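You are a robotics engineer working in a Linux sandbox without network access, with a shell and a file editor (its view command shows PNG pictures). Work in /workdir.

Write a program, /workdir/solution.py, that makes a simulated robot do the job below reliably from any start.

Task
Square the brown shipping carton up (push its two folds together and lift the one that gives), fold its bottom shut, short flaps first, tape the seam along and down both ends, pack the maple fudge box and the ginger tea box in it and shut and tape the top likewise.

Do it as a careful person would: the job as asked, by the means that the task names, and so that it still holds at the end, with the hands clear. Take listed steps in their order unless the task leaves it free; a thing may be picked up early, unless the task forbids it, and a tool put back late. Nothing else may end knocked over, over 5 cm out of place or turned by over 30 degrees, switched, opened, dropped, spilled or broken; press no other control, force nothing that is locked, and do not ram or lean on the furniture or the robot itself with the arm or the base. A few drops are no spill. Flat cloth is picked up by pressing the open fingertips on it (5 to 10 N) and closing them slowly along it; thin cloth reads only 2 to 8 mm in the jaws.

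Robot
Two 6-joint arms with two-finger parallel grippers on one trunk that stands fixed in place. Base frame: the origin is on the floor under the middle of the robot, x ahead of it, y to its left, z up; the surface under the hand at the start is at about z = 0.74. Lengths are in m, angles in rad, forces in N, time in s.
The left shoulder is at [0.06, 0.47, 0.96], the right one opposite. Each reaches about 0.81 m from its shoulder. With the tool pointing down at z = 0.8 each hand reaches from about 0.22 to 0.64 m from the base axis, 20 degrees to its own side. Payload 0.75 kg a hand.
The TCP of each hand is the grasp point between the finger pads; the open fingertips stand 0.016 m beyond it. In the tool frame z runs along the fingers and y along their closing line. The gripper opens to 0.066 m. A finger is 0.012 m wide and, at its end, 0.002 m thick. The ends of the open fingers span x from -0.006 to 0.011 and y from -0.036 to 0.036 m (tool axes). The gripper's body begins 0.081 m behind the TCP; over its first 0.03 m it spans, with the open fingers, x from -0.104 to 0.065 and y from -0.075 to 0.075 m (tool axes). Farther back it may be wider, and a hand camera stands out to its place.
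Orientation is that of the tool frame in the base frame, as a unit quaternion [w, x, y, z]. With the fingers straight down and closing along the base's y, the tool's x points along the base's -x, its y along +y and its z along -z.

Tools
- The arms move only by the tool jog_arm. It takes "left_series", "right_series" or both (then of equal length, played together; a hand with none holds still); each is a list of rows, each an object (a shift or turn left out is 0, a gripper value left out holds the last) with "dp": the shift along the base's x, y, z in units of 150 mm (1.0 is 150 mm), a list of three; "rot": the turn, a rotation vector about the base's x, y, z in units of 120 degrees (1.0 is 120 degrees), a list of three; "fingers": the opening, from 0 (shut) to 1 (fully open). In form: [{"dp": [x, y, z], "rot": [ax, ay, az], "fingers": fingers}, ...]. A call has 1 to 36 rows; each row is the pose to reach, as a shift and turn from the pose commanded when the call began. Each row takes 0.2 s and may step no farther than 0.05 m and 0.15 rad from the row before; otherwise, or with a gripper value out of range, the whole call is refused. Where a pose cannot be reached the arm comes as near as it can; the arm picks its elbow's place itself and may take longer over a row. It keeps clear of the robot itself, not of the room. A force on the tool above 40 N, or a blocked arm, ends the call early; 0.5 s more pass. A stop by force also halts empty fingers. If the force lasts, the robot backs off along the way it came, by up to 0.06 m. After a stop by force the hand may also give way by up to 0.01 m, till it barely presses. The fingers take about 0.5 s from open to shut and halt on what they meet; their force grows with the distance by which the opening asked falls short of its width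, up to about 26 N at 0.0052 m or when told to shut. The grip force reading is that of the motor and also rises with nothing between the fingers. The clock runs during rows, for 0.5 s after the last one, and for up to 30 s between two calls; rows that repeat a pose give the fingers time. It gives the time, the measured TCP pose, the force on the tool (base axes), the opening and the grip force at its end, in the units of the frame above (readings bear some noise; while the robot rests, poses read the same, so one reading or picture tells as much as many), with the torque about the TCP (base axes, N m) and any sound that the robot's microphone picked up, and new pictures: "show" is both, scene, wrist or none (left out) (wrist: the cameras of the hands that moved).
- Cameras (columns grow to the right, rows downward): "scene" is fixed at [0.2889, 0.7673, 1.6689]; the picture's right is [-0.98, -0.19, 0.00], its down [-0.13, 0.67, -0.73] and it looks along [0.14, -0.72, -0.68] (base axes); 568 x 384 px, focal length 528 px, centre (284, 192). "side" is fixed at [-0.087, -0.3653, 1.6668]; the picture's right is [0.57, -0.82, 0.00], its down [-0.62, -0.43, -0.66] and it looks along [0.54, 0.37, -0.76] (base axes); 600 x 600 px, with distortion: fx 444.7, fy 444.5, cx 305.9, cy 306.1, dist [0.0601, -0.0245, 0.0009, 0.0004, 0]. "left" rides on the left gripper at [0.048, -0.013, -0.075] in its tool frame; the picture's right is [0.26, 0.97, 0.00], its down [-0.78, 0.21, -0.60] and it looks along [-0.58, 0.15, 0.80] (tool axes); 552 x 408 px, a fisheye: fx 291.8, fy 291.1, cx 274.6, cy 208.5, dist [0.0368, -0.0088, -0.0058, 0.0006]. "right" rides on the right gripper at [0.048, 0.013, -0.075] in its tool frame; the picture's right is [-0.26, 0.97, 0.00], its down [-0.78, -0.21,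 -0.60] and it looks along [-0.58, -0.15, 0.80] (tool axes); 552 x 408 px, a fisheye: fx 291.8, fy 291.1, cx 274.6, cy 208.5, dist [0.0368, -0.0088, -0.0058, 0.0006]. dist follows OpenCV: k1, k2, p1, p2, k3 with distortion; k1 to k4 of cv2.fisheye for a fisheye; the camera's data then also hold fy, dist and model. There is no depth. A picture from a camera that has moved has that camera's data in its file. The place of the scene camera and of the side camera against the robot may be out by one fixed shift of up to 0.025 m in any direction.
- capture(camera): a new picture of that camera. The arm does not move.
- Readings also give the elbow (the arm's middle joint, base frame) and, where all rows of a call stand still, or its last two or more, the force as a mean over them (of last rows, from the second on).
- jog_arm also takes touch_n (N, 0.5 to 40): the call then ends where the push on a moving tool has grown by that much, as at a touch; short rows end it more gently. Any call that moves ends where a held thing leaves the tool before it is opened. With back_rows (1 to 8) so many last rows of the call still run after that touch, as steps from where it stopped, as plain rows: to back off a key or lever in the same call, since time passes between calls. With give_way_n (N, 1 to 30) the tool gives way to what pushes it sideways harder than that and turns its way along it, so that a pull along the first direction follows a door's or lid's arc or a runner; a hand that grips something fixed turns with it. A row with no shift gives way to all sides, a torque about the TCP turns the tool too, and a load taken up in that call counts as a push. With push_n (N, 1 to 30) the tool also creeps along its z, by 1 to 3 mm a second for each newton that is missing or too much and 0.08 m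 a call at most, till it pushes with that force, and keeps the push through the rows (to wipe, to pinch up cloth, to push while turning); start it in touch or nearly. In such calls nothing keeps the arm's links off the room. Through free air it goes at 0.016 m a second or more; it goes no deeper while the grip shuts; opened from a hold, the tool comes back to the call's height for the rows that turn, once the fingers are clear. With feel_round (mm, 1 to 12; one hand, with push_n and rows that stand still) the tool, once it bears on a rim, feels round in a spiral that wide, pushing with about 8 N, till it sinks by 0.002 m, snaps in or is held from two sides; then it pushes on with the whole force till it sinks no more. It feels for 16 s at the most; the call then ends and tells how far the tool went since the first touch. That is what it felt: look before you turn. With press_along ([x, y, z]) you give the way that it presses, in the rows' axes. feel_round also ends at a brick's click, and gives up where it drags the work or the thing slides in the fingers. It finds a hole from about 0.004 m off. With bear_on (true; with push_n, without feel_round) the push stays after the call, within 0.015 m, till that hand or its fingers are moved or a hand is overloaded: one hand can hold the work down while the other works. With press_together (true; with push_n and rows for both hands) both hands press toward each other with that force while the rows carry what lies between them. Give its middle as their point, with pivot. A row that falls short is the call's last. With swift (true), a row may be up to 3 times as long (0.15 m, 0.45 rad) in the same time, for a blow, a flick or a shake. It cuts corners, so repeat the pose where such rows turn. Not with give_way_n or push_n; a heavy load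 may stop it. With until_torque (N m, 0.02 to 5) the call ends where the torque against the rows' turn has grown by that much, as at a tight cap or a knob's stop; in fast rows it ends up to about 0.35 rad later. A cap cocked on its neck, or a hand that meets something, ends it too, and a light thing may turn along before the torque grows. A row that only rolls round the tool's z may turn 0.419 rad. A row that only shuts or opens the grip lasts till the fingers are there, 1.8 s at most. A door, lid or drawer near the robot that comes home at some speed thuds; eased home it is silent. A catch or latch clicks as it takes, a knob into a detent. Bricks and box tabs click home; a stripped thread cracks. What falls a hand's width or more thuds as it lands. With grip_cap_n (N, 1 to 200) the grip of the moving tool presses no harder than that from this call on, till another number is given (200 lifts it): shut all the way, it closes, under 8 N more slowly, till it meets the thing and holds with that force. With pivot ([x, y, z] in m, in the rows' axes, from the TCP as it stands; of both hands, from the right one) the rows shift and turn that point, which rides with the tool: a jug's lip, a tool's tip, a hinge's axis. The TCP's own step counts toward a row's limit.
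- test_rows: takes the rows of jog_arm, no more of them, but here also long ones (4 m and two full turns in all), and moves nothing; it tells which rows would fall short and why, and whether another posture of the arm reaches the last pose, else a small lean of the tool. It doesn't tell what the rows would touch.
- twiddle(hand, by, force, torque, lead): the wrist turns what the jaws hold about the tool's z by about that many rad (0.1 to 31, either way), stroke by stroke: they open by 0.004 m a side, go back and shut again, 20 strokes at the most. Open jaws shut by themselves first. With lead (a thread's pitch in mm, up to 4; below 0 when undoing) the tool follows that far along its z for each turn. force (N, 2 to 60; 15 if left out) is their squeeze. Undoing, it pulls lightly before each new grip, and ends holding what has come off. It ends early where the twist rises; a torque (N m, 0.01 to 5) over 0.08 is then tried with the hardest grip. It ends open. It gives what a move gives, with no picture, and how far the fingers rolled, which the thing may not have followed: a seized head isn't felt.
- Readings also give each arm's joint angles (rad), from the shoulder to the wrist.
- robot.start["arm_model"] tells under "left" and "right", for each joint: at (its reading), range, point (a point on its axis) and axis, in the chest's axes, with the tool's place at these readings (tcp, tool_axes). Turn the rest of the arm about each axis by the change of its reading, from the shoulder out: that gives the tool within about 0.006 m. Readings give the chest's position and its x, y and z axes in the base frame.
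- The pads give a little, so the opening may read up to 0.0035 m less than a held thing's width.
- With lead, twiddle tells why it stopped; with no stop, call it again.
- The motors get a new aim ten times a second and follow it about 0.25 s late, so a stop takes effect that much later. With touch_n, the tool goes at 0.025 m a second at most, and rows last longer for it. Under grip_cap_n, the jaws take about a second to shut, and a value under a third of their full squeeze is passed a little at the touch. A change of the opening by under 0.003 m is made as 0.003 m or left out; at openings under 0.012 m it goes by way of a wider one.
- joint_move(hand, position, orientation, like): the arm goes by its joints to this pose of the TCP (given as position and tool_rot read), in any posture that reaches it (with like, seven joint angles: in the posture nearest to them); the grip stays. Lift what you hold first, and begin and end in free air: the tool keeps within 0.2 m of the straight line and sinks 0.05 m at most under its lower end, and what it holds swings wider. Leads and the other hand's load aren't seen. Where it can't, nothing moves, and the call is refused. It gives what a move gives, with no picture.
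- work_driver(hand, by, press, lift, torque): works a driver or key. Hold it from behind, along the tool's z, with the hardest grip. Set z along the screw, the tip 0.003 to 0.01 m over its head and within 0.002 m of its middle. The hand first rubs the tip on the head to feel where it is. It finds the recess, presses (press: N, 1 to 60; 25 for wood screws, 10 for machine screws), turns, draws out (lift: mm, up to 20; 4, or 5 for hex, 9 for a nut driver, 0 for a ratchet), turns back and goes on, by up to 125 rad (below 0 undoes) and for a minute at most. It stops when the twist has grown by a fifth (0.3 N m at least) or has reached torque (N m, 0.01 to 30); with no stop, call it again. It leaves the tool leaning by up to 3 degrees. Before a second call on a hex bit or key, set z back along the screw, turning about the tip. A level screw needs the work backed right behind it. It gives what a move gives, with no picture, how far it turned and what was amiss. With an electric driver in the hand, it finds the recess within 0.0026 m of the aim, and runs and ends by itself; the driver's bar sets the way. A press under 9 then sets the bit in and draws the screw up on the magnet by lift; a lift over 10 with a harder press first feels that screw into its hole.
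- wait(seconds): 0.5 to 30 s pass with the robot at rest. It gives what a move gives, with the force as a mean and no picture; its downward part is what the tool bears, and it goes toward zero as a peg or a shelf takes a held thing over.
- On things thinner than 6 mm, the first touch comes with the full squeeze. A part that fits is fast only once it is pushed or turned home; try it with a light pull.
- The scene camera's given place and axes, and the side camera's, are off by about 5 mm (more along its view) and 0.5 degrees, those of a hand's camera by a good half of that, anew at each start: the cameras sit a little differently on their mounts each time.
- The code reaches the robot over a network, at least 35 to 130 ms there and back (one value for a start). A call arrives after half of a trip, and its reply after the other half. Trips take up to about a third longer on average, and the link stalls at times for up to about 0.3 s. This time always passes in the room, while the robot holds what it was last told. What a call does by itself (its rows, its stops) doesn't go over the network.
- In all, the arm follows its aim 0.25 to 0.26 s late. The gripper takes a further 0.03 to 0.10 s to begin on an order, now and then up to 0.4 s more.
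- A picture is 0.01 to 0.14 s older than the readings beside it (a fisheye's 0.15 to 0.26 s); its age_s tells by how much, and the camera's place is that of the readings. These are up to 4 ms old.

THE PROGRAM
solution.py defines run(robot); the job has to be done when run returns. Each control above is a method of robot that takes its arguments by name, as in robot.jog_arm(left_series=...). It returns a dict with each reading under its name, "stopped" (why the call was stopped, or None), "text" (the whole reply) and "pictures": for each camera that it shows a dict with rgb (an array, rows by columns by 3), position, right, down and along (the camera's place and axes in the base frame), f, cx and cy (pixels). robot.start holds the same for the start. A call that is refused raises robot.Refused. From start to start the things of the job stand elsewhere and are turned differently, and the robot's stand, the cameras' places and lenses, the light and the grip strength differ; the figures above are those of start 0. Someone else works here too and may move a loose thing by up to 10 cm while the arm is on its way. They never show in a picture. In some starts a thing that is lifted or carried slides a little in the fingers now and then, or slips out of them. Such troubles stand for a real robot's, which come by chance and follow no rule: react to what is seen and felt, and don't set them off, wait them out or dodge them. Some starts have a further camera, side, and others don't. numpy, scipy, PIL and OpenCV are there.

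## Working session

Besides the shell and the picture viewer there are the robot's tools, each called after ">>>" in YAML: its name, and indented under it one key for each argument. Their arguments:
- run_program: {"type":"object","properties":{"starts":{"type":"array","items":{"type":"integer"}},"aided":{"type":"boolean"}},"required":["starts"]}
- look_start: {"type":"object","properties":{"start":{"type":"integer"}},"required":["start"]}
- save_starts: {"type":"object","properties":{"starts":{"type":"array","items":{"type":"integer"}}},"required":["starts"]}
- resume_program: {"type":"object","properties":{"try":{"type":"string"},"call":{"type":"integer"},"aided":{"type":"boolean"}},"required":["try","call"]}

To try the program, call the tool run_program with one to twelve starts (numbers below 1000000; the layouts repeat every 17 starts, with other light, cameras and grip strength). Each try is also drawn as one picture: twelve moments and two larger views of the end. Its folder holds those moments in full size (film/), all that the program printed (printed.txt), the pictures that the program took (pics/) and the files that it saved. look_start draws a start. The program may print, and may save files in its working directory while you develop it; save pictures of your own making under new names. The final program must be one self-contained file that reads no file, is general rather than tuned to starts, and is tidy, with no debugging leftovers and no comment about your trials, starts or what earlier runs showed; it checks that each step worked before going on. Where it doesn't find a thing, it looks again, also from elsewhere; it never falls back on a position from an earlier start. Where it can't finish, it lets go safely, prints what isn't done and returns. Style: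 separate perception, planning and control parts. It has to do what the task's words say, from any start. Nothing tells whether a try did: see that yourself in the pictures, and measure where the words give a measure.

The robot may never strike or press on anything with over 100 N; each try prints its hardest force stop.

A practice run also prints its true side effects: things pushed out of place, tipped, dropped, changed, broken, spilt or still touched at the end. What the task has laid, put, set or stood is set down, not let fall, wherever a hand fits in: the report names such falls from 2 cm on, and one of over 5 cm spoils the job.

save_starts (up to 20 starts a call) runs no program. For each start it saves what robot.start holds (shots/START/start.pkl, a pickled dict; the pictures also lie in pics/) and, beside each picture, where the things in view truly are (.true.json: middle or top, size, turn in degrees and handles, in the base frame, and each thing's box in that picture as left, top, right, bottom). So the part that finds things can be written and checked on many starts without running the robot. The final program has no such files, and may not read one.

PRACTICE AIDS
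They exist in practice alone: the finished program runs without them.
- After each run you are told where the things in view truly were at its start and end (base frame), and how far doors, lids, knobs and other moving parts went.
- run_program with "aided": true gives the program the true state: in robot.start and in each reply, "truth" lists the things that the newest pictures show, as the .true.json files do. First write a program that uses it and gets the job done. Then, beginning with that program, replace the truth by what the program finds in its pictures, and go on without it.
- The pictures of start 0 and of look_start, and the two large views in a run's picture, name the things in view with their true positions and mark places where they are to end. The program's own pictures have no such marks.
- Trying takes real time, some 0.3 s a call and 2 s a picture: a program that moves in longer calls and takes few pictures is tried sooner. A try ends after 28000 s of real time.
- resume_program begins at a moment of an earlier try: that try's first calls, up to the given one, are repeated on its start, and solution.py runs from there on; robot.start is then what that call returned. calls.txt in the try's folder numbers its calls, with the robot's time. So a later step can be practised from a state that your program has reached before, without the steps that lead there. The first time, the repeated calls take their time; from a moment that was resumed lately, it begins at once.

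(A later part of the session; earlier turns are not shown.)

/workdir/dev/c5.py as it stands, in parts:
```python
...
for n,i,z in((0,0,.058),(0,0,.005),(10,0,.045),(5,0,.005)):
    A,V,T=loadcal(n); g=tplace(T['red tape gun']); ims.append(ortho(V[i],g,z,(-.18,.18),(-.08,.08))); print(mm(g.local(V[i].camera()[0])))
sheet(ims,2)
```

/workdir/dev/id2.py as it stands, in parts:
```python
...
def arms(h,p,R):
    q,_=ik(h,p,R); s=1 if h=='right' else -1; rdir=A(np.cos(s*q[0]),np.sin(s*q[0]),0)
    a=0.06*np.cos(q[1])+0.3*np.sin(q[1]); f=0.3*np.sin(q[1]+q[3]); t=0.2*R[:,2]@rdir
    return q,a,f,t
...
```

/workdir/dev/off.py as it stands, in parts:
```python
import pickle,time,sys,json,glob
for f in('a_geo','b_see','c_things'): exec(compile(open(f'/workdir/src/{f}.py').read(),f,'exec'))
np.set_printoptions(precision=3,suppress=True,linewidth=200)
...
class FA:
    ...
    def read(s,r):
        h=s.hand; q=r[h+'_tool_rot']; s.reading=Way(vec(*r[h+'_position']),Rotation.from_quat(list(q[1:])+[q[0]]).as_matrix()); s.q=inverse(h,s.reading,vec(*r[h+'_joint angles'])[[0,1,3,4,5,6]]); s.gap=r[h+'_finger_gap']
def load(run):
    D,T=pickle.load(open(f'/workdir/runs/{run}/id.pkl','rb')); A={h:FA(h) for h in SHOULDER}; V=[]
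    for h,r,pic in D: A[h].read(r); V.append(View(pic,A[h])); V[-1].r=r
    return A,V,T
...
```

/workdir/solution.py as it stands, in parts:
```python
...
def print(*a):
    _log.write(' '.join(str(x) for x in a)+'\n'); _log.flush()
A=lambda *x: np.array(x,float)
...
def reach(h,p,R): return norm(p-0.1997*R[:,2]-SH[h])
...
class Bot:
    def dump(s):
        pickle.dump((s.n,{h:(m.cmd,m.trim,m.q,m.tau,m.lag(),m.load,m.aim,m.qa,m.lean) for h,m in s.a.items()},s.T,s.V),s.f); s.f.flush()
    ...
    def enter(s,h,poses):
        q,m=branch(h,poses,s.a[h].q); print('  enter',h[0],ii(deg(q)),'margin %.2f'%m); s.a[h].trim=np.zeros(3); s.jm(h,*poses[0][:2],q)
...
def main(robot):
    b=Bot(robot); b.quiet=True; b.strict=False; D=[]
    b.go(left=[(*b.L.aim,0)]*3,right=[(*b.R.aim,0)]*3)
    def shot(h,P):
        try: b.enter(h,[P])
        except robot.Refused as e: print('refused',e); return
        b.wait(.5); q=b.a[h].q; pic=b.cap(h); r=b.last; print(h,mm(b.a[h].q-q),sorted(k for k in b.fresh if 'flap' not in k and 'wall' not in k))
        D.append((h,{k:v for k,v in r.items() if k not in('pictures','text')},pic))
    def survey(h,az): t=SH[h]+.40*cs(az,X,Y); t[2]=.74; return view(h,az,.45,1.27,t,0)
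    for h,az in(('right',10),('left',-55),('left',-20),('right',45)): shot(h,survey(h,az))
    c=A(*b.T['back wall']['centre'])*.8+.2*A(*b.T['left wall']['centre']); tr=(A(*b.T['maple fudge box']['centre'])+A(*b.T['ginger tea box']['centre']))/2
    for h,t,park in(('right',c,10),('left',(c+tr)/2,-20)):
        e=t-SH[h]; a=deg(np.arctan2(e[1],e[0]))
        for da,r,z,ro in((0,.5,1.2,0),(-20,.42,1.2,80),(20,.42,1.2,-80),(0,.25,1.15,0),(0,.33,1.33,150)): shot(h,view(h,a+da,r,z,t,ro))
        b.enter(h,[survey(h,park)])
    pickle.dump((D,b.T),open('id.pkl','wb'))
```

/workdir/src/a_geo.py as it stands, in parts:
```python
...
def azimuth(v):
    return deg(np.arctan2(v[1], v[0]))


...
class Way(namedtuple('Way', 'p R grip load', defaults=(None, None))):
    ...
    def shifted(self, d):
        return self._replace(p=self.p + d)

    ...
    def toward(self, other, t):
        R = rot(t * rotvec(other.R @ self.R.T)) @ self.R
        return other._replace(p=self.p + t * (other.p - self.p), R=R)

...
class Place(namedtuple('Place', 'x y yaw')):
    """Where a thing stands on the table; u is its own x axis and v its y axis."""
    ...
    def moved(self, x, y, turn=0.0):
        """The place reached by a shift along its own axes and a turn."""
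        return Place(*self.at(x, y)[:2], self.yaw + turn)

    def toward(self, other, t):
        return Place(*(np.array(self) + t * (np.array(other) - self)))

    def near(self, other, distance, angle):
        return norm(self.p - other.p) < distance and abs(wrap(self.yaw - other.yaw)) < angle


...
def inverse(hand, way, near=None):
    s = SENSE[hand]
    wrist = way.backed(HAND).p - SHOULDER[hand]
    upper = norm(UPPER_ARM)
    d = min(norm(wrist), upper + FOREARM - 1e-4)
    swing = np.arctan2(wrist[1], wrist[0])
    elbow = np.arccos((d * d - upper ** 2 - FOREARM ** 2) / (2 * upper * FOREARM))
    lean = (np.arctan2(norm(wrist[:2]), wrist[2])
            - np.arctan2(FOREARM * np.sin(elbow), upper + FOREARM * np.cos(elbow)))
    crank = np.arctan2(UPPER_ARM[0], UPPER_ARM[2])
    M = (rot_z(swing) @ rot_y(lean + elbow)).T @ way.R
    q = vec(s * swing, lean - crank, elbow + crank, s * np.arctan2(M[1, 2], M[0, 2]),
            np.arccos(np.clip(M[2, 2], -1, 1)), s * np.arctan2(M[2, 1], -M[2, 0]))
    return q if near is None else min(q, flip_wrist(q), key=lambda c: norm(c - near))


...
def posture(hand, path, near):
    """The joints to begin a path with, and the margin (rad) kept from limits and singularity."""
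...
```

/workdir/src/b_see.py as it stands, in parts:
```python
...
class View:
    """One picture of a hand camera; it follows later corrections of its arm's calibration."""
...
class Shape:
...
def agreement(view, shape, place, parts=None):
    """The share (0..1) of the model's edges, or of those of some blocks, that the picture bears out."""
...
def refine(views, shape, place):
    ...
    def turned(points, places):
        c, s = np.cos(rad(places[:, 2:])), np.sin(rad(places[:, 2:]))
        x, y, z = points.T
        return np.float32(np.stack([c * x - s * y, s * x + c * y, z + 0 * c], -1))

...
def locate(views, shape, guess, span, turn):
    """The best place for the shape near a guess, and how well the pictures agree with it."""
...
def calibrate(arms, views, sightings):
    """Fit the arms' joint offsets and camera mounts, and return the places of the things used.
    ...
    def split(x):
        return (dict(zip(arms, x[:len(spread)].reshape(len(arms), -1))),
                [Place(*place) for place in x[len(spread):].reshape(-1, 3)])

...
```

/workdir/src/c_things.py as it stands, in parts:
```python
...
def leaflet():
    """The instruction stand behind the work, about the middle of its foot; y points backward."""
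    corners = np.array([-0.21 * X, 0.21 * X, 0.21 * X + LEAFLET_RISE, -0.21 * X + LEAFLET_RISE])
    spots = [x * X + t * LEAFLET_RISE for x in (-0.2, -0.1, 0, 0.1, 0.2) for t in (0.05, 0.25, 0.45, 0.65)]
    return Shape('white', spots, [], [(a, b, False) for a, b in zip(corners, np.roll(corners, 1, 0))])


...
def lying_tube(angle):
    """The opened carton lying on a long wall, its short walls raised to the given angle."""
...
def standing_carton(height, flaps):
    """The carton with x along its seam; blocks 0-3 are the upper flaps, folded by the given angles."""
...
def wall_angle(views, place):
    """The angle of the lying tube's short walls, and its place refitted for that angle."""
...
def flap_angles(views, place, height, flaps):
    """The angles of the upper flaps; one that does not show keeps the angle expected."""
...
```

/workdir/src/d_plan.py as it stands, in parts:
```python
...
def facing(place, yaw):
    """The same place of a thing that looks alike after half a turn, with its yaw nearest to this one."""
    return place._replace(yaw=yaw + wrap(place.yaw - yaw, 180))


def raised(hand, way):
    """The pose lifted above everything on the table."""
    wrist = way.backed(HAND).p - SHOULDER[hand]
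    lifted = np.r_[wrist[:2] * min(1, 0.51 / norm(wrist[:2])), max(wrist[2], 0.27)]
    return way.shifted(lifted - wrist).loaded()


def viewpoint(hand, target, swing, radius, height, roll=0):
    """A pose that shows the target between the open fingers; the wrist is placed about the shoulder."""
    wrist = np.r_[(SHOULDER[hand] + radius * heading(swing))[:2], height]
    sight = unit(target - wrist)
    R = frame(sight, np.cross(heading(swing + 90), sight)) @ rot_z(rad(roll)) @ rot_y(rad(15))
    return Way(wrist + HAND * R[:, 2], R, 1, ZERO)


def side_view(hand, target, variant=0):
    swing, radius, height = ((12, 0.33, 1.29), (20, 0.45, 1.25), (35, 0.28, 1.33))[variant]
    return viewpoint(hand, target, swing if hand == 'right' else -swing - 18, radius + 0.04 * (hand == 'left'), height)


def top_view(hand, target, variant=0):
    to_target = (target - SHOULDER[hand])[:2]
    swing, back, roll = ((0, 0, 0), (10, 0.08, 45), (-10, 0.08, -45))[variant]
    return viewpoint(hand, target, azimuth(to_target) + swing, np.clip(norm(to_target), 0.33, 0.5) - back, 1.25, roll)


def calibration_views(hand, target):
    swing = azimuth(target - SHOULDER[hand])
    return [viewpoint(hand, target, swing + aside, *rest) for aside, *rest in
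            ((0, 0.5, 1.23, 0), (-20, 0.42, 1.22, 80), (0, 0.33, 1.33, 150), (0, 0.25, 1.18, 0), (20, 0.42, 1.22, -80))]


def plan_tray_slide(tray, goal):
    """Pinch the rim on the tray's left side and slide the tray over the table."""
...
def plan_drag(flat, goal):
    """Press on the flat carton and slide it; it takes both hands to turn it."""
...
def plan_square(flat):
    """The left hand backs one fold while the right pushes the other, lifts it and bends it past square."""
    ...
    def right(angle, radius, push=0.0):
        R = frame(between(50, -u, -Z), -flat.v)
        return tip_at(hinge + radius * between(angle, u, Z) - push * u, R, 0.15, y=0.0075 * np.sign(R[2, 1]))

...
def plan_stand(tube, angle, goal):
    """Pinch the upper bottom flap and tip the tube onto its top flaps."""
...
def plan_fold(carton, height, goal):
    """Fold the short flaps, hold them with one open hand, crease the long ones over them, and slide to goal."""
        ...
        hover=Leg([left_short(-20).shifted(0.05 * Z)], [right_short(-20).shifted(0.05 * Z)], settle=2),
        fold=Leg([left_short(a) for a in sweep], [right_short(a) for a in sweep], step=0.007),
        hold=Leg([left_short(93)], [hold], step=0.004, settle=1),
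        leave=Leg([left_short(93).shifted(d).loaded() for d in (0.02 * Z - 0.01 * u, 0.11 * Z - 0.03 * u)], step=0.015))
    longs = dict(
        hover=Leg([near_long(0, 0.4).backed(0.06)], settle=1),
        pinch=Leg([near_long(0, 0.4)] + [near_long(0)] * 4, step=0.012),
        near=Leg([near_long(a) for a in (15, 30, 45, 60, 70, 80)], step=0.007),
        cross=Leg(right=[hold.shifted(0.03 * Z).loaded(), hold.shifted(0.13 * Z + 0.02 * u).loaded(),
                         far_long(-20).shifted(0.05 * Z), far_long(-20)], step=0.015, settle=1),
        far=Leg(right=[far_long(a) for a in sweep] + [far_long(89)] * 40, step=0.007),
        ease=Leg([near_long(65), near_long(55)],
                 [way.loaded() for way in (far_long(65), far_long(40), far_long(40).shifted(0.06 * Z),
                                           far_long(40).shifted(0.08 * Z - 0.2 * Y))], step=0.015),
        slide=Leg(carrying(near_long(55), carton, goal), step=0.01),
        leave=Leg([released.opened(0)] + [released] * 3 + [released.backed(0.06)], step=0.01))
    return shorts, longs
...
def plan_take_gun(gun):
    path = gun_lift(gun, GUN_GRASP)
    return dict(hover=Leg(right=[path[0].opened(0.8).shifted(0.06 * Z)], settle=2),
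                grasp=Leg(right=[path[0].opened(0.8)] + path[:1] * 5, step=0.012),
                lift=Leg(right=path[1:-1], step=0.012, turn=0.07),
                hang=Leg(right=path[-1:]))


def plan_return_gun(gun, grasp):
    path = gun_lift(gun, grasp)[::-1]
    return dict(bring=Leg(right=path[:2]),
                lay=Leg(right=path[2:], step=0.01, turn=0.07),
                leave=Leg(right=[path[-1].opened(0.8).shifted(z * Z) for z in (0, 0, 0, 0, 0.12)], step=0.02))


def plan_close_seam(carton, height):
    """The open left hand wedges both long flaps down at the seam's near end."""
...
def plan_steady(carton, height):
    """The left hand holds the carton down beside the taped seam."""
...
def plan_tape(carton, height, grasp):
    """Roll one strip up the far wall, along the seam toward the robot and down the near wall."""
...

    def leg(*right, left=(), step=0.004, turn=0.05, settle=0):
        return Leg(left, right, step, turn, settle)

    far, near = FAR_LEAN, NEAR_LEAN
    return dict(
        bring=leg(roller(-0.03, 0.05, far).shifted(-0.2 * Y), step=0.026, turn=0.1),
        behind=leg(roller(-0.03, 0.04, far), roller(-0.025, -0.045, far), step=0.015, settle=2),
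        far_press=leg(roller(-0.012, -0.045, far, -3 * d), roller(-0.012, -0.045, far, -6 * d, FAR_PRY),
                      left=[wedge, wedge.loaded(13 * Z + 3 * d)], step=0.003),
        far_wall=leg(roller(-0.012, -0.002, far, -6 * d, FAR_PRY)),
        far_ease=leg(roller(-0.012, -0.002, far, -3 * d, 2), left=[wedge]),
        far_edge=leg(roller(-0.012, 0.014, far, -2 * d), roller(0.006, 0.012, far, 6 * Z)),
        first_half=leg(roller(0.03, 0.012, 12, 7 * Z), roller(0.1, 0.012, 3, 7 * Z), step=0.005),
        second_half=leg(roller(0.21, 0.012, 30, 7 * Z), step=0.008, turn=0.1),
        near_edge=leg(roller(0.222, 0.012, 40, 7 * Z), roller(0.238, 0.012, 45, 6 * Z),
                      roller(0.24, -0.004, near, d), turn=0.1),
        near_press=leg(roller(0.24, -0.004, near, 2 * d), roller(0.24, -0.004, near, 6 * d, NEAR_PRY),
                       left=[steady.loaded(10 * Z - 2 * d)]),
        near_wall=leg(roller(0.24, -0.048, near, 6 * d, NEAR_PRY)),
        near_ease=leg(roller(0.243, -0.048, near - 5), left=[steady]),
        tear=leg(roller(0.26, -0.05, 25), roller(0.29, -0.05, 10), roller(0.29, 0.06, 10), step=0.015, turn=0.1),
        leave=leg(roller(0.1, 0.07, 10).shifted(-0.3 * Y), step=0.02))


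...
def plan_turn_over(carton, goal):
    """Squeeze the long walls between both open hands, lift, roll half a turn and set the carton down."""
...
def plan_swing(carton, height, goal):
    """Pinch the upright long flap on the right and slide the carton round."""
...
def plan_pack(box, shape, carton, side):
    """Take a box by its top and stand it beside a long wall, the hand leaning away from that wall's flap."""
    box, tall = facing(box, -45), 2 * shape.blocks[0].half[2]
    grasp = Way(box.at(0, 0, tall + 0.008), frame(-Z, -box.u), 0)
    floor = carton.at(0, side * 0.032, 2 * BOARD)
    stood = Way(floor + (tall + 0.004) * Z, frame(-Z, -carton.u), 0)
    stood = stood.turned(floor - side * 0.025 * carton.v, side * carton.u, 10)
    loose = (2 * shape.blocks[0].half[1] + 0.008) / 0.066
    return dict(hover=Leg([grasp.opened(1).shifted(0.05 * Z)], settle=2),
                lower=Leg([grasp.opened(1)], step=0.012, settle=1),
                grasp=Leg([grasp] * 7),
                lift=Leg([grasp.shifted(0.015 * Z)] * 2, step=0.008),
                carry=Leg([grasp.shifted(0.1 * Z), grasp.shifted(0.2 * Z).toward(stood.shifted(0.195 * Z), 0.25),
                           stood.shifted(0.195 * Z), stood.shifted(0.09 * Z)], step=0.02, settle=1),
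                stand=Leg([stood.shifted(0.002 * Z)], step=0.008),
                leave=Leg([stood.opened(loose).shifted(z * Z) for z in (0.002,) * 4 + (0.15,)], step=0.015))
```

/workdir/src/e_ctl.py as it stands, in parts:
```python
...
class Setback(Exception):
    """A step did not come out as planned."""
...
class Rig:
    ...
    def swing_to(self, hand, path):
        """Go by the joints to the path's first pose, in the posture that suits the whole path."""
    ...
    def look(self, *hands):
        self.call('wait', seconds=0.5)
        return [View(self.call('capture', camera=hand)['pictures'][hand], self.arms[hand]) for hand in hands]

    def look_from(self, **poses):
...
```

```bash
cd /workdir/src; cat > f_job.py <<'E'


# =====================================================================================
# The job
# =====================================================================================

SEEN = 0.4                                   # least agreement at which a thing counts as found
WORK = Place(0.42, -0.07, 0)                 # the middle of the space that both hands reach well


class Thing:
    """What is known of a thing: its shape, where it was last seen and which hands look at it."""

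    def __init__(self, name, shape, hands, guess, turn):
        self.name, self.shape, self.hands, self.place, self.turn = name, shape, hands, guess, turn

    @property
    def middle(self):
        return self.place.at(0, 0, 0.7 * self.shape.spots[:, 2].mean())


class Job:
    def __init__(self, robot):
        self.rig = Rig(robot)
        both, left_side = ('left', 'right'), WORK.moved(0.04, 0.25)
        self.carton = Thing('carton', FLAT, both, WORK.moved(0.02, -0.1, -90), 45)
        self.tray = Thing('tray', TRAY, ('left',), left_side, 90)
        self.fudge = Thing('maple fudge box', FUDGE, ('left',), left_side, 90)
        self.tea = Thing('ginger tea box', TEA, ('left',), left_side, 90)
        self.gun = Thing('tape gun', GUN, ('right',), WORK.moved(0, -0.45), 60)
        self.leaflet = self.tray_home = None
        self.wall, self.height, self.flaps = 90, ON_FLAPS, OPEN

    # ---- Looking ----

    def views_of(self, thing, variant=0):
        pose = top_view if len(thing.hands) == 1 else side_view
        return self.rig.look_from(**{hand: pose(hand, thing.middle, variant) for hand in thing.hands})

    def find(self, thing):
        """Update the thing's place, searching more widely and from other viewpoints if need be."""
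        for variant in range(3):
            views = self.views_of(thing, variant)
            for span, turn, enough in ((0.03, 12, SEEN + 0.15), (0.16 + 0.05 * variant, thing.turn, SEEN)):
                place, score = locate(views, thing.shape, thing.place, span, turn)
                if score > enough:
                    thing.place = place
                    return views
        raise Setback(f'the {thing.name} is not seen as it should be')

    def approach(self, thing, planner, *later):
        """Bring the hands to a plan's start, planning anew if the thing is no longer where it was."""
        for _ in range(3):
            plan, planned = planner(), thing.place
            self.rig.enter(plan, *later)
            views = self.rig.look(*[hand for hand in SHOULDER if getattr(plan['hover'], hand)])
            place = refine(views, thing.shape, planned)
            if place.near(planned, 0.006, 3) and max(agreement(view, thing.shape, place) for view in views) > 0.25:
                return plan
            self.find(thing)
            if thing.place.near(planned, 0.004, 2):
                self.rig.enter(plan, *later)
                return plan
        raise Setback(f'the {thing.name} does not stay in place')

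    def survey(self):
        """Find the things and calibrate both arms on the flat carton and the tray."""
        rig, marks = self.rig, (self.carton, self.tray)
        for thing, hand in zip(marks, ('right', 'left')):
            for _ in range(2):
                views = rig.look_from(**{hand: top_view(hand, thing.middle)})
                thing.place = locate(views, thing.shape, thing.place, 0.22, thing.turn).place
            rig.swing_to(hand, [side_view(hand, WORK.p)])
        views = []
        for hand, target in (('right', self.carton.middle), ('left', (self.carton.middle + self.tray.middle) / 2)):
            for pose in calibration_views(hand, target) + [side_view(hand, self.carton.middle)]:
                views += rig.look_from(**{hand: pose})
        sightings = {}
        for thing in marks:
            found = [(view, locate([view], thing.shape, thing.place, 0.06, 10)) for view in views]
            sightings[thing.shape] = [(view, place) for view, (place, score) in found if score > 0.3]
            if len(sightings[thing.shape]) < 3:
                raise Setback(f'the {thing.name} is not seen')
        places = calibrate(list(rig.arms.values()), views, sightings)
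        for thing in marks:
            thing.place = places[thing.shape]
        self.find(self.gun)
        behind = WORK.moved(0.24, -0.12, -90)
        views = rig.look_from(right=viewpoint('right', behind.at(0, 0, 0.08), 40, 0.3, 1.3),
                              left=viewpoint('left', behind.at(0, 0, 0.08), -50, 0.4, 1.3))
        self.leaflet = locate(views, LEAFLET, behind, 0.22, 20)

    def room_ahead(self):
        """The x up to which the table is free in front of the leaflet."""
        place, score = self.leaflet
        if score < SEEN:
            return WORK.x + 0.14
        along = np.clip((WORK.y - place.y) / place.u[1] + vec(-0.2, 0.2), -0.21, 0.21)
        return (place.x + along * place.u[0]).min()

    # ---- Making room ----

    def squaring_place(self):
        return Place(min(WORK.x + 0.01, self.room_ahead() - 0.16), max(self.gun.place.y + 0.405, WORK.y - 0.105), -90)

    def slide_tray(self, goal, tolerance):
        for _ in range(3):
            if self.tray.place.near(facing(goal, self.tray.place.yaw), tolerance, 15):
                return
            plan = self.approach(self.tray, lambda: plan_tray_slide(self.tray.place, facing(goal, self.tray.place.yaw)))
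            self.tray_home = self.tray_home or self.tray.place
            self.rig.follow(plan['pinch'], plan['slide'], plan['leave'])
            self.tray.place = goal
            self.find(self.tray)
        raise Setback('the tray does not slide to its place')

    def clear_tray(self):
        tray = self.tray.place
        half = 0.105 * abs(tray.u[1]) + 0.135 * abs(tray.v[1])
        y = max(self.squaring_place().y + 0.345, WORK.y + 0.3) + half
        if tray.y < y:
            self.slide_tray(Place(WORK.x + 0.04, y, tray.yaw), 0.035)

    def restore_tray(self):
        if self.tray_home:
            self.find(self.tray)
            self.slide_tray(self.tray_home, 0.02)

    def align_carton(self):
        goal = self.squaring_place()
        for _ in range(5):
            self.find(self.carton)
            if self.carton.place.near(goal, 0.015, 4):
                return
            plan = self.approach(self.carton, lambda: plan_drag(self.carton.place, goal))
            self.rig.follow(plan['press'], plan['slide'], plan['leave'])
            self.carton.place = goal
        raise Setback('the flat carton does not slide into reach')

    # ---- Erecting and folding ----

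    def square(self):
        rig, carton = self.rig, self.carton
        plan = self.approach(carton, lambda: plan_square(carton.place))
        rig.follow(plan['lower'], plan['touch'], plan['push'])
        if norm(rig.left.pose.p - rig.right.pose.p) < 0.36:
            raise Setback('the fold did not give')
        rig.follow(*[plan[leg] for leg in ('lift', 'ease', 'clear', 'bend', 'leave')])
        carton.shape, carton.place = lying_tube(88), carton.place.moved(-0.075, 0)
        self.wall, carton.place = wall_angle(self.find(carton), carton.place)

    def stand(self):
        rig, carton = self.rig, self.carton
        goal = Place(self.squaring_place().x, WORK.y + 0.03, -90)
        plan = self.approach(carton, lambda: plan_stand(carton.place, self.wall, goal))
        rig.follow(plan['pinch'])
        if rig.right.gap < 0.001:
            raise Setback('the flap is not in the fingers')
        rig.follow(plan['tip'], plan['leave'])
        self.check_carton(goal, ON_FLAPS, OPEN)

    def check_carton(self, place, height, flaps):
        """Find the standing carton and measure its upper flaps."""
        carton = self.carton
        carton.shape, carton.place, self.height = standing_carton(height, flaps), place, height
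        views = self.find(carton)
        self.flaps = flap_angles(views, carton.place, height, flaps)
        carton.shape = standing_carton(height, self.flaps)
        carton.place = refine(views, carton.shape, carton.place)
        return views

    def taping_place(self):
        return Place(np.clip(self.room_ahead() - 0.16, WORK.x - 0.02, WORK.x + 0.015), WORK.y - 0.005, -4)

    def fold(self):
        rig, carton, goal = self.rig, self.carton, self.taping_place()
        longs = plan_fold(carton.place, self.height, goal)[1]
        shorts = self.approach(carton, lambda: plan_fold(carton.place, self.height, goal)[0],
                               {name: Leg(right=leg.right) for name, leg in longs.items()})
        longs = plan_fold(carton.place, self.height, goal)[1]
        rig.follow(shorts['fold'], shorts['hold'], shorts['leave'])
        rig.enter(longs)
        rig.follow(longs['pinch'])
        if rig.left.gap < 0.001:
            raise Setback('the long flap is not in the fingers')
        rig.follow(*[longs[leg] for leg in ('near', 'cross', 'far', 'ease', 'slide', 'leave')])
        self.check_carton(goal, self.height, CREASED)

    # ---- Taping ----

    def take_gun(self):
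        rig = self.rig
        self.find(self.gun)
        plan = self.approach(self.gun, lambda: plan_take_gun(self.gun.place),
                             plan_tape(self.carton.place, self.height, GUN_GRASP))
        rig.follow(plan['grasp'])
        if abs(rig.right.gap - 0.0217) > 0.002:
            raise Setback("the tape gun's handle is not in the fingers")
        rig.look('right')
        rig.follow(plan['lift'], plan['hang'])
        self.grasp = GUN_GRASP

    def roll(self, *legs):
        plan = plan_tape(self.carton.place, self.height, self.grasp)
        return self.rig.follow(*[plan[leg] for leg in legs])

    def close_seam(self):
        self.roll('bring')
        wedge = plan_close_seam(self.carton.place, self.height)
        self.rig.enter(wedge)
        self.rig.follow(wedge['press'])

    def tape(self):
        rig = self.rig
        wedge, steady = plan_close_seam(self.carton.place, self.height), plan_steady(self.carton.place, self.height)
        rig.look('right')
        self.roll('behind', 'far_press', 'far_wall', 'far_ease')
        rig.look('right')
        self.grasp = GUN_GRASP - 0.006 * X
        self.roll('far_edge', 'first_half')
        rig.follow(wedge['leave'])
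        self.roll('second_half')
        rig.enter(steady)
        rig.follow(steady['press'])
        self.roll('near_edge', 'near_press', 'near_wall', 'near_ease', 'tear', 'leave')
        rig.follow(steady['leave'])
        rig.look('right')

    def return_gun(self):
        self.rig.follow(*plan_return_gun(self.gun.place, self.grasp).values())
        self.check_carton(self.carton.place, self.height, SHUT)

    # ---- Turning and packing ----

    def turn_over(self):
        carton = self.carton
        plan = self.approach(carton, lambda: plan_turn_over(carton.place, carton.place))
        self.rig.follow(*list(plan.values())[1:])
        self.check_carton(carton.place, ON_BOTTOM, OPEN)

    def swing(self):
        carton, goal = self.carton, WORK.moved(-0.02, 0.09, -90)
        plan = self.approach(carton, lambda: plan_swing(carton.place, self.height, goal))
        self.rig.follow(plan['pinch'], plan['slide'], plan['leave'])
        self.check_carton(goal, self.height, OPEN)

    def pack(self, box, side):
        rig = self.rig
        box.place = self.tray.place
        self.find(box)
        plan = self.approach(box, lambda: plan_pack(box.place, box.shape, self.carton.place, side))
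        rig.follow(plan['lower'])
        rig.follow(plan['grasp'], grip_cap_n=10)
        rig.follow(plan['lift'], plan['carry'])
        rig.look('left')
        rig.follow(plan['stand'])
        rig.follow(plan['leave'], grip_cap_n=200)
        self.check_carton(self.carton.place, ON_BOTTOM, OPEN)

    def steps(self):
        taping = [self.fold, self.take_gun, self.close_seam, self.tape, self.return_gun]
        return [self.survey, self.clear_tray, self.align_carton, self.square, self.stand, *taping, self.turn_over,
                self.swing, lambda: self.pack(self.fudge, 1), lambda: self.pack(self.tea, -1), *taping, self.restore_tray]
E
cat > z_dev.py <<'E'


# ---------------- practice harness (not part of the final program) ----------------
import pickle, time, sys, traceback, copy
_log=open('log.txt','w')
def say(*a): _log.write(' '.join(map(str,a))+'\n'); _log.flush()
ii=lambda v:'('+','.join(str(int(round(x))) for x in v)+')'
mm=lambda v:ii(1000*np.asarray(v))
class Spy:
    def __init__(s,r): s.__dict__.update(r=r,n=0,T={},fresh=set(),t=0,start=r.start,Refused=r.Refused,pics=open('views.pkl','wb'),npic=0,job=None)
    def __getattr__(s,k):
        def g(**kw):
            r=getattr(s.r,k)(**kw); s.n+=1; s.t=r.get('time',s.t)
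            if k in('jog_arm','joint_move'): s.fresh=set()
            for t in r.get('truth') or []: nm=t['name'].replace('brown shipping carton ',''); s.T[nm]=t; s.fresh.add(nm)
            if k=='capture' and kw['camera'] in SHOULDER:
                h=kw['camera']; p=dict(r['pictures'][h]); p['rgb']=cv2.imencode('.png',p['rgb'])[1]
                pickle.dump((s.n,h,{a:v for a,v in r.items() if a not in('pictures','text','truth')},p,s.job.rig.arms[h].error,dict(s.T)),s.pics); s.pics.flush()
            ex=[l for l in r['text'].split('\n') if not l.startswith(('left_','right_','chest','time','right joints','left joints','stops so far'))]
            if ex and k!='capture': say('    !',s.n,' | '.join(ex)[:160])
            s.last=r; return r
        return g
def plain(o):
    if isinstance(o,Place): return ('P',tuple(o))
    if isinstance(o,Way): return ('W',tuple(o))
    if isinstance(o,Block): return ('B',tuple(o))
    if isinstance(o,(Thing,Shape,Arm)): return ('O',type(o).__name__,{k:plain(v) for k,v in o.__dict__.items()})
    if isinstance(o,(list,tuple)): return ('L',[plain(v) for v in o])
    return ('V',o)
def unplain(o):
    if o[0]=='O': x=object.__new__(globals()[o[1]]); x.__dict__.update({k:unplain(v) for k,v in o[2].items()}); return x
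    return {'P':lambda v:Place(*v),'W':lambda v:Way(*v),'B':lambda v:Block(*v),'L':lambda v:[unplain(i) for i in v],'V':lambda v:v}[o[0]](o[1])
def cstate(S):
    T=S.T
    try:
        o=(vec(*T['front bottom flap']['pivot'])+T['front top flap']['pivot'])/2; u=vec(*T['back wall']['pivot'])-T['left wall']['pivot']; f=lambda k:T[k]['now'] if k in T else -99
        old=sum(k not in S.fresh for k in('front bottom flap','front top flap','back wall','left wall'))
        return 'C%s az%.1f w%d b%s t%s%s'%(mm((o+T['back wall']['centre'])/2),azimuth(u),f('left wall'),*[ii([f(k+e) for k in('left','right','front','back')]) for e in(' bottom flap',' top flap')],' stale%d'%old if old else '')
    except KeyError: return ''
def spy_on(S):
    names={}; G=globals()
    def named(f):
        def g(*a):
            r=f(*a)
            for p in(r if isinstance(r,tuple) else [r]):
                for k,l in p.items(): names[id(l)]=(k,l)
            return r
        return g
    for k in [k for k in G if k.startswith('plan_')]: G[k]=named(G[k])
    fo=Rig.follow
    def follow(self,*legs,**kw):
        t=''
        for l in legs:
            nm=names.get(id(l),('',))[0]
            try: t+=fo(self,l,**kw)
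            finally:
                if nm:
                    if nm in SNAP: S.capture(camera='scene'); S.capture(camera='side') if 'side' in S.start['pictures'] else 0
                    g=S.T.get('red tape gun'); a=self.right; sl=''
                    if g and 'red tape gun' in S.fresh and abs(a.gap-.023)<.005:
                        Gm=a.pose.R@GUN_GRASP_AXES.T; sl='slip'+mm(Gm.T@(vec(*g['centre'])-a.pose.p)+GUN_GRASP)
                    say('   ',S.n,nm,*['%s%se%sg%.1f'%(a.hand[0],mm(a.pose.p),mm(a.pose.p-a.aim.p),1e3*a.gap) for a,p in zip((self.left,self.right),l) if p],cstate(S),sl)
        return t
    Rig.follow=follow; lo=locate; po=posture; ag=agreement; re=refine
    def loc(views,shape,guess,span,turn):
        s=lo(views,shape,guess,span,turn)
        if span!=.06: say('  see',S.n,shape.colour,span,mm(s.place[:2]),'%.1f s%.2f'%(s.place.yaw,s.score),cstate(S) if shape.colour=='brown' else [(mm(t['centre'][:2]),t['yaw']) for k,t in S.T.items() if dict(green='tray',red='gun',orange='fudge',purple='tea box',white='leaf')[shape.colour] in k])
        return s
    def pos(hand,path,near):
        q,m=po(hand,path,near); r=max(reach(hand,w) for w in path)
        if m<.05 or r>.595: say('  posture',hand,ii(deg(q)),'margin %.2f reach %.3f'%(m,r))
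        return q,m
    def ref(views,shape,place):
        p=re(views,shape,place)
        if sys._getframe(1).f_code.co_name in('approach','check_carton'): say('  ',sys._getframe(1).f_code.co_name,S.n,mm(p.p-place.p),'%.1f'%(p.yaw-place.yaw),ii([100*ag(v,shape,p) for v in views]),ii(S.job.flaps) if len(shape.blocks)==8 else '')
        return p
    G.update(locate=loc,posture=pos,refine=ref)
def run(robot):
    S=Spy(robot); spy_on(S); job=S.job=Job(S); first=0; out=open('state.pkl','wb')
    if RESUME:
        f=open('/workdir/runs/%s/state.pkl'%RESUME[0],'rb')
        while S.n<RESUME[1]: S.n,first,st,arms,S.T=pickle.load(f)
        job.__dict__.update({k:unplain(v) for k,v in st.items()})
        for h in arms: job.rig.arms[h].__dict__.update(unplain(arms[h]).__dict__); job.rig.arms[h].read(robot.start)
    for i,step in list(enumerate(job.steps()))[first:]:
        pickle.dump((S.n,i,{k:plain(v) for k,v in job.__dict__.items() if k!='rig'},{h:plain(a) for h,a in job.rig.arms.items()},S.T),out); out.flush()
        say('STEP',i,step.__name__,'call',S.n,'t %.0f'%S.t)
        if i>LAST: break
        try: step()
        except Exception as e: say('FAIL',traceback.format_exc()[-500:] if not isinstance(e,Setback) else e); S.capture(camera='scene'); break
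        if i==0:
            for a in job.rig.arms.values(): say('  cal',ii(10*deg(a.error[:6])),mm(a.error[6:9]),ii(10*deg(a.error[9:])))
E
cat > ../dev/b.sh <<'E'
#!/bin/bash
# b.sh LAST [try call] : practice build (env SNAP="leg leg" = legs after which fixed cameras are captured)
cd /workdir/src; R=None; [ -n "$2" ] && R="('$2',$3)"
( cat [a-f]_*.py z_dev.py; echo "LAST=$1; RESUME=$R; SNAP='$SNAP'.split()" ) > ../solution.py; python3 -m py_compile ../solution.py && echo built $(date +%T)
E
chmod +x ../dev/b.sh; cd ../dev; sed -i "s/('a_geo','b_see','c_things')/('a_geo','b_see','c_things','d_plan','e_ctl','f_job')/" off.py; cat >> off.py <<'E'
def runviews(run):
    f=open(f'/workdir/runs/{run}/views.pkl','rb'); A={h:FA(h) for h in SHOULDER}; V={}
    while f.peek(1):
        n,h,r,p,e,T=pickle.load(f); p['rgb']=cv2.imdecode(p['rgb'],1); A[h].read(r); A[h].error=e; V[n]=(p,copy.copy(A[h]),A[h],T)
    class L(dict):
        def __getitem__(s,n): p,a,b,T=V[n]; v=View(p,a); v.arm=b; v.T=T; return v
    return L(V)
import copy
E
cat > k5.py <<'E'
exec(open('off.py').read())
def chk(nm,plan,*later):
    for h in SHOULDER:
        if getattr(plan['hover'],h):
            path=[w for p in(plan,*later) for l in p.values() for w in getattr(l,h)]; path=[raised(h,path[0])]+path
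            q,m=posture(h,path,np.zeros(6)); m2=posture(h,path+[raised(h,path[-1])],q)[1]; r=max(reach(h,w) for w in path)
            if min(m,m2)<.1 or r>.59: print(nm,h[0],ii(deg(q)),'m %.2f %.2f r %.3f'%(m,m2,r))
if __name__=='__main__':
  for x,y in((.39,-.175),(.43,-.175),(.43,-.015),(.39,-.04)):
    chk(f'sq{x,y}',plan_square(Place(x,y,-90))); chk(f'st{x,y}',plan_stand(Place(x,y+.075,-90),88,Place(x,-.04,-90))); chk('drag',plan_drag(Place(x,y,-70),Place(x,y,-90)))
  for x in(.40,.435):
    st=Place(x,-.075,-4); pk=WORK.moved(-.02,.09,-90)
    for H,c in((ON_FLAPS,Place(x,-.04,-90)),(ON_BOTTOM,pk)):
        s,l=plan_fold(c,H,st); chk(f'short{x,H}',s,{n:Leg(right=g.right) for n,g in l.items()}); chk(f'long{x,H}',l); chk('wedge',plan_close_seam(st,H)); chk('steady',plan_steady(st,H))
        for g in(Place(.34,-.45,0),Place(.51,-.55,-24),Place(.51,-.42,4)): chk(f'gun{x,H,g[:]}',plan_take_gun(g),plan_tape(st,H,GUN_GRASP),plan_return_gun(g,GUN_GRASP))
    chk('turn',plan_turn_over(st,st)); chk('swing',plan_swing(st,ON_BOTTOM,pk))
  for b in(Place(.52,.4,40),Place(.4,.5,-130)):
    for s in(1,-1): chk('pack',plan_pack(b,FUDGE,pk,s))
E
python k5.py
```

```text
st(0.43, -0.175) r (84,-25,120,-77,63,4) m 0.39 0.39 r 0.600
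st(0.43, -0.015) r (86,5,89,-77,65,4) m 0.43 0.43 r 0.600
gun(0.4, 0.126, (0.34, -0.45, 0)) r (1,-25,120,0,85,1) m 0.07 0.07 r 0.510
gun(0.4, 0.126, (0.51, -0.55, -24)) r (-11,8,86,0,86,13) m 0.07 0.07 r 0.510
gun(0.4, 0.126, (0.51, -0.42, 4)) r (4,7,86,0,86,0) m 0.07 0.07 r 0.510
short(0.4, 0.052250000000000005) r (42,28,56,11,86,43) m 0.23 0.23 r 0.601
gun(0.4, 0.052250000000000005, (0.34, -0.45, 0)) r (1,-25,120,0,85,1) m 0.05 0.05 r 0.486
gun(0.4, 0.052250000000000005, (0.51, -0.55, -24)) r (-11,8,86,0,86,13) m 0.05 0.05 r 0.486
gun(0.4, 0.052250000000000005, (0.51, -0.42, 4)) r (4,7,86,0,86,0) m 0.05 0.05 r 0.486
swing r (44,21,67,0,92,48) m 0.40 0.40 r 0.592
short(0.435, 0.126) r (34,25,60,12,87,35) m 0.19 0.19 r 0.617
short(0.435, 0.052250000000000005) r (42,28,56,11,86,43) m 0.23 0.23 r 0.601
swing r (41,27,57,0,96,45) m 0.40 0.40 r 0.592
pack l (9,21,66,0,92,49) m 0.19 0.19 r 0.611
pack l (9,21,66,0,92,49) m 0.11 0.11 r 0.629
pack l (-5,-3,99,0,84,-135) m 0.19 0.19 r 0.611
pack l (-5,-3,99,0,84,-135) m 0.10 0.10 r 0.629
```

```bash
cd /workdir/src; cat > ../dev/rep.py <<'E'
def rep(f,*pairs):
    f='/workdir/src/'+f+'.py'; s=open(f).read()
    for a,b in zip(pairs[::2],pairs[1::2]):
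        if isinstance(a,tuple): i=s.index(a[0]); j=s.index(a[1],i+1) if a[1] else len(s); s=s[:i]+b+s[j:]
        else: assert s.count(a)==1,(s.count(a),a); s=s.replace(a,b)
    open(f,'w').write(s)
E
cd ../dev; python - <<'E'
from rep import rep
rep('f_job',"goal = Place(self.squaring_place().x, WORK.y + 0.03, -90)","goal = Place(min(self.squaring_place().x, WORK.x - 0.01), WORK.y + 0.01, -90)")
rep('d_plan',"hold.shifted(0.13 * Z + 0.02 * u)","hold.shifted(0.13 * Z + 0.035 * u)",
("                carry=Leg([grasp.shifted(0.1","                stand=Leg"),
"""                carry=Leg([grasp.shifted(0.12 * Z), grasp.shifted(0.21 * Z).toward(over, 0.3), over,
                           stood.turned(stood.p, -carton.v, 12).shifted(0.1 * Z)], step=0.02, settle=1),
""","    loose = (2","    over = stood.turned(stood.p, -carton.v, 20).shifted(0.21 * Z - 0.01 * carton.u)\n    loose = (2")
rep('a_geo',"upper + FOREARM - 1e-4","upper + FOREARM - 0.001")
E
cat >> k5.py <<'E'
  q=None
  for n,l in plan_tape(Place(.4,-.075,-4),ON_BOTTOM,GUN_GRASP).items(): q=inverse('right',l.right[-1],q); print(n,ii(deg(q)),mm(l.right[-1].p),'%.2f'%(l.right[-1].load[3:]@l.right[-1].R[:,2]),end='; ')
E
python k5.py | grep -v ^gun; SNAP="far_press near_wall" ./b.sh 99
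```

```text
st(0.43, -0.175) r (84,-25,120,-77,63,4) m 0.39 0.39 r 0.600
st(0.43, -0.015) r (86,5,89,-77,65,4) m 0.43 0.43 r 0.600
short(0.4, 0.052250000000000005) r (42,28,56,11,86,43) m 0.23 0.23 r 0.601
swing r (44,21,67,0,92,48) m 0.40 0.40 r 0.592
short(0.435, 0.126) r (34,25,60,12,87,35) m 0.23 0.23 r 0.617
short(0.435, 0.052250000000000005) r (42,28,56,11,86,43) m 0.23 0.23 r 0.601
swing r (41,27,57,0,96,45) m 0.40 0.40 r 0.592
pack l (9,21,66,0,92,49) m 0.36 0.36 r 0.594
pack l (9,21,66,0,92,49) m 0.22 0.21 r 0.612
pack l (-5,-3,99,0,84,-135) m 0.36 0.36 r 0.594
pack l (-5,-3,99,0,84,-135) m 0.22 0.21 r 0.612
bring (-2,21,94,91,88,45) (508,-287,1091) 0.17; behind (23,35,90,107,68,31) (503,-86,996) 0.17; far_press (24,34,93,108,68,47) (490,-85,996) -1.01; far_wall (24,29,92,105,66,54) (490,-85,1039) -1.01; far_ease (24,29,92,105,66,38) (490,-85,1039) -0.42; far_edge (25,25,96,106,65,36) (472,-84,1053) -0.05; first_half (28,20,104,109,64,49) (437,-82,1054) 0.23; second_half (52,-1,138,137,55,-2) (235,-67,1043) -0.27; near_edge (78,10,150,171,69,-58) (119,-59,965) 0.45; near_press (78,10,150,171,69,-76) (119,-59,965) 1.07; near_wall (78,22,149,172,81,-78) (119,-59,921) 1.07; near_ease (76,18,149,170,77,-54) (127,-60,934) 0.31; tear (54,-11,134,131,45,30) (223,-67,1104) 0.11; leave (-18,6,112,83,102,52) (413,-380,1114) 0.11; 
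built 17:43:40
```

>>> run_program:
  starts: [4]
  aided: true

```text
start 4: the program ran to its end; ended at 297 s after 195 calls; force stops 0; side effects: parcel tray was pushed out of place; parcel front bottom is still touched; parcel left bottom is still touched; picture: runs/055_start4/film.png
truly, at the start (base frame, m): brown shipping carton middle [0.447, -0.125, 0.742], turned -91.0 degrees; maple fudge box middle [0.535, 0.16, 0.78], turned -136.0 degrees; brown shipping carton inside top [0.403, -0.124, 0.818], turned -91.0 degrees; ginger tea box middle [0.454, 0.244, 0.779], turned -136.0 degrees; treat tray middle [0.492, 0.204, 0.745], turned -136.0 degrees; brown shipping carton back bottom flap middle [0.355, -0.273, 0.751], turned to 0.0 degrees (shut 90.0, open 0.0); brown shipping carton front bottom flap middle [0.359, -0.123, 0.742], turned to 0.0 degrees (shut 90.0, open 0.0); brown shipping carton left bottom flap middle [0.363, -0.088, 0.748], turned to 0.0 degrees (shut 90.0, open 0.0); brown shipping carton right bottom flap middle [0.358, -0.308, 0.744], turned to -0.0 degrees (shut 90.0, open 0.0); brown shipping carton back wall middle [0.444, -0.275, 0.751], turned to 178.0 degrees (shut 90.0, open 0.0); brown shipping carton left wall middle [0.448, -0.09, 0.748], turned to 2.0 degrees (shut 90.0, open 0.0); brown shipping carton right wall middle [0.443, -0.311, 0.744], turned to 2.0 degrees (shut 90.0, open 0.0); brown shipping carton left top flap middle [0.533, -0.092, 0.748], turned to 0.0 degrees (shut 90.0, open 0.0); brown shipping carton back top flap middle [0.532, -0.277, 0.751], turned to 0.0 degrees (shut 90.0, open 0.0); brown shipping carton front top flap middle [0.536, -0.128, 0.742], turned to 0.0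 degrees (shut 90.0, open 0.0); brown shipping carton right top flap middle [0.528, -0.312, 0.744], turned to -0.0 degrees (shut 90.0, open 0.0)
truly, at the end (base frame, m): brown shipping carton middle [0.368, -0.002, 0.866], turned -48.0 degrees; maple fudge box middle [0.499, 0.341, 0.78], turned -138.0 degrees; brown shipping carton inside top [0.425, 0.049, 0.911], turned -48.0 degrees; ginger tea box middle [0.421, 0.428, 0.779], turned -138.0 degrees; brown shipping carton front bottom flap middle [0.362, -0.007, 0.954], turned to -11.6 degrees (shut 90.0, open 0.0); brown shipping carton left bottom flap middle [0.372, 0.09, 0.946], turned to 31.8 degrees (shut 90.0, open 0.0); brown shipping carton right bottom flap middle [0.513, -0.058, 0.952], turned to 1.3 degrees (shut 90.0, open 0.0); brown shipping carton right wall middle [0.514, -0.058, 0.867], turned to 68.4 degrees (shut 90.0, open 0.0); brown shipping carton left wall middle [0.366, 0.109, 0.867], turned to 68.4 degrees (shut 90.0, open 0.0); brown shipping carton back bottom flap middle [0.512, 0.053, 0.956], turned to -1.0 degrees (shut 90.0, open 0.0); brown shipping carton back wall middle [0.511, 0.053, 0.867], turned to 111.6 degrees (shut 90.0, open 0.0); brown shipping carton right top flap middle [0.514, -0.059, 0.782], turned to -1.4 degrees (shut 90.0, open 0.0); brown shipping carton front top flap middle [0.367, -0.002, 0.778], turned to -1.9 degrees (shut 90.0, open 0.0); brown shipping carton back top flap middle [0.511, 0.053, 0.778], turned to 1.5 degrees (shut 90.0, open 0.0); brown shipping carton left top flap middle [0.366, 0.11, 0.782], turned to 0.0 degrees (shut 90.0, open 0.0); carton leaflet middle [0.777, -0.246, 0.873], turned -91.0 degrees
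truly, parts that move: brown shipping carton back bottom flap turns from 90 (shut) to 0 (open) degrees: 0 at the start, -9.8 to 0.3 on the way, -1 at the end; brown shipping carton front bottom flap turns from 90 (shut) to 0 (open) degrees: 0 at the start, -11.6 to 0.2 on the way, -11.6 at the end; brown shipping carton left bottom flap turns from 90 (shut) to 0 (open) degrees: 0 at the start, 0 to 31.8 on the way, 31.8 at the end; brown shipping carton right bottom flap turns from 90 (shut) to 0 (open) degrees: -0 at the start, -0 to 1.6 on the way, 1.3 at the end; brown shipping carton back wall turns from 90 (shut) to 0 (open) degrees: 178 at the start, 45 to 178 on the way, 111.6 at the end; brown shipping carton left wall turns from 90 (shut) to 0 (open) degrees: 2 at the start, 2 to 135 on the way, 68.4 at the end; brown shipping carton right wall turns from 90 (shut) to 0 (open) degrees: 2 at the start, 2 to 135 on the way, 68.4 at the end; brown shipping carton left top flap turns from 90 (shut) to 0 (open) degrees: 0 at the start, 0 to 0 on the way, 0 at the end
```

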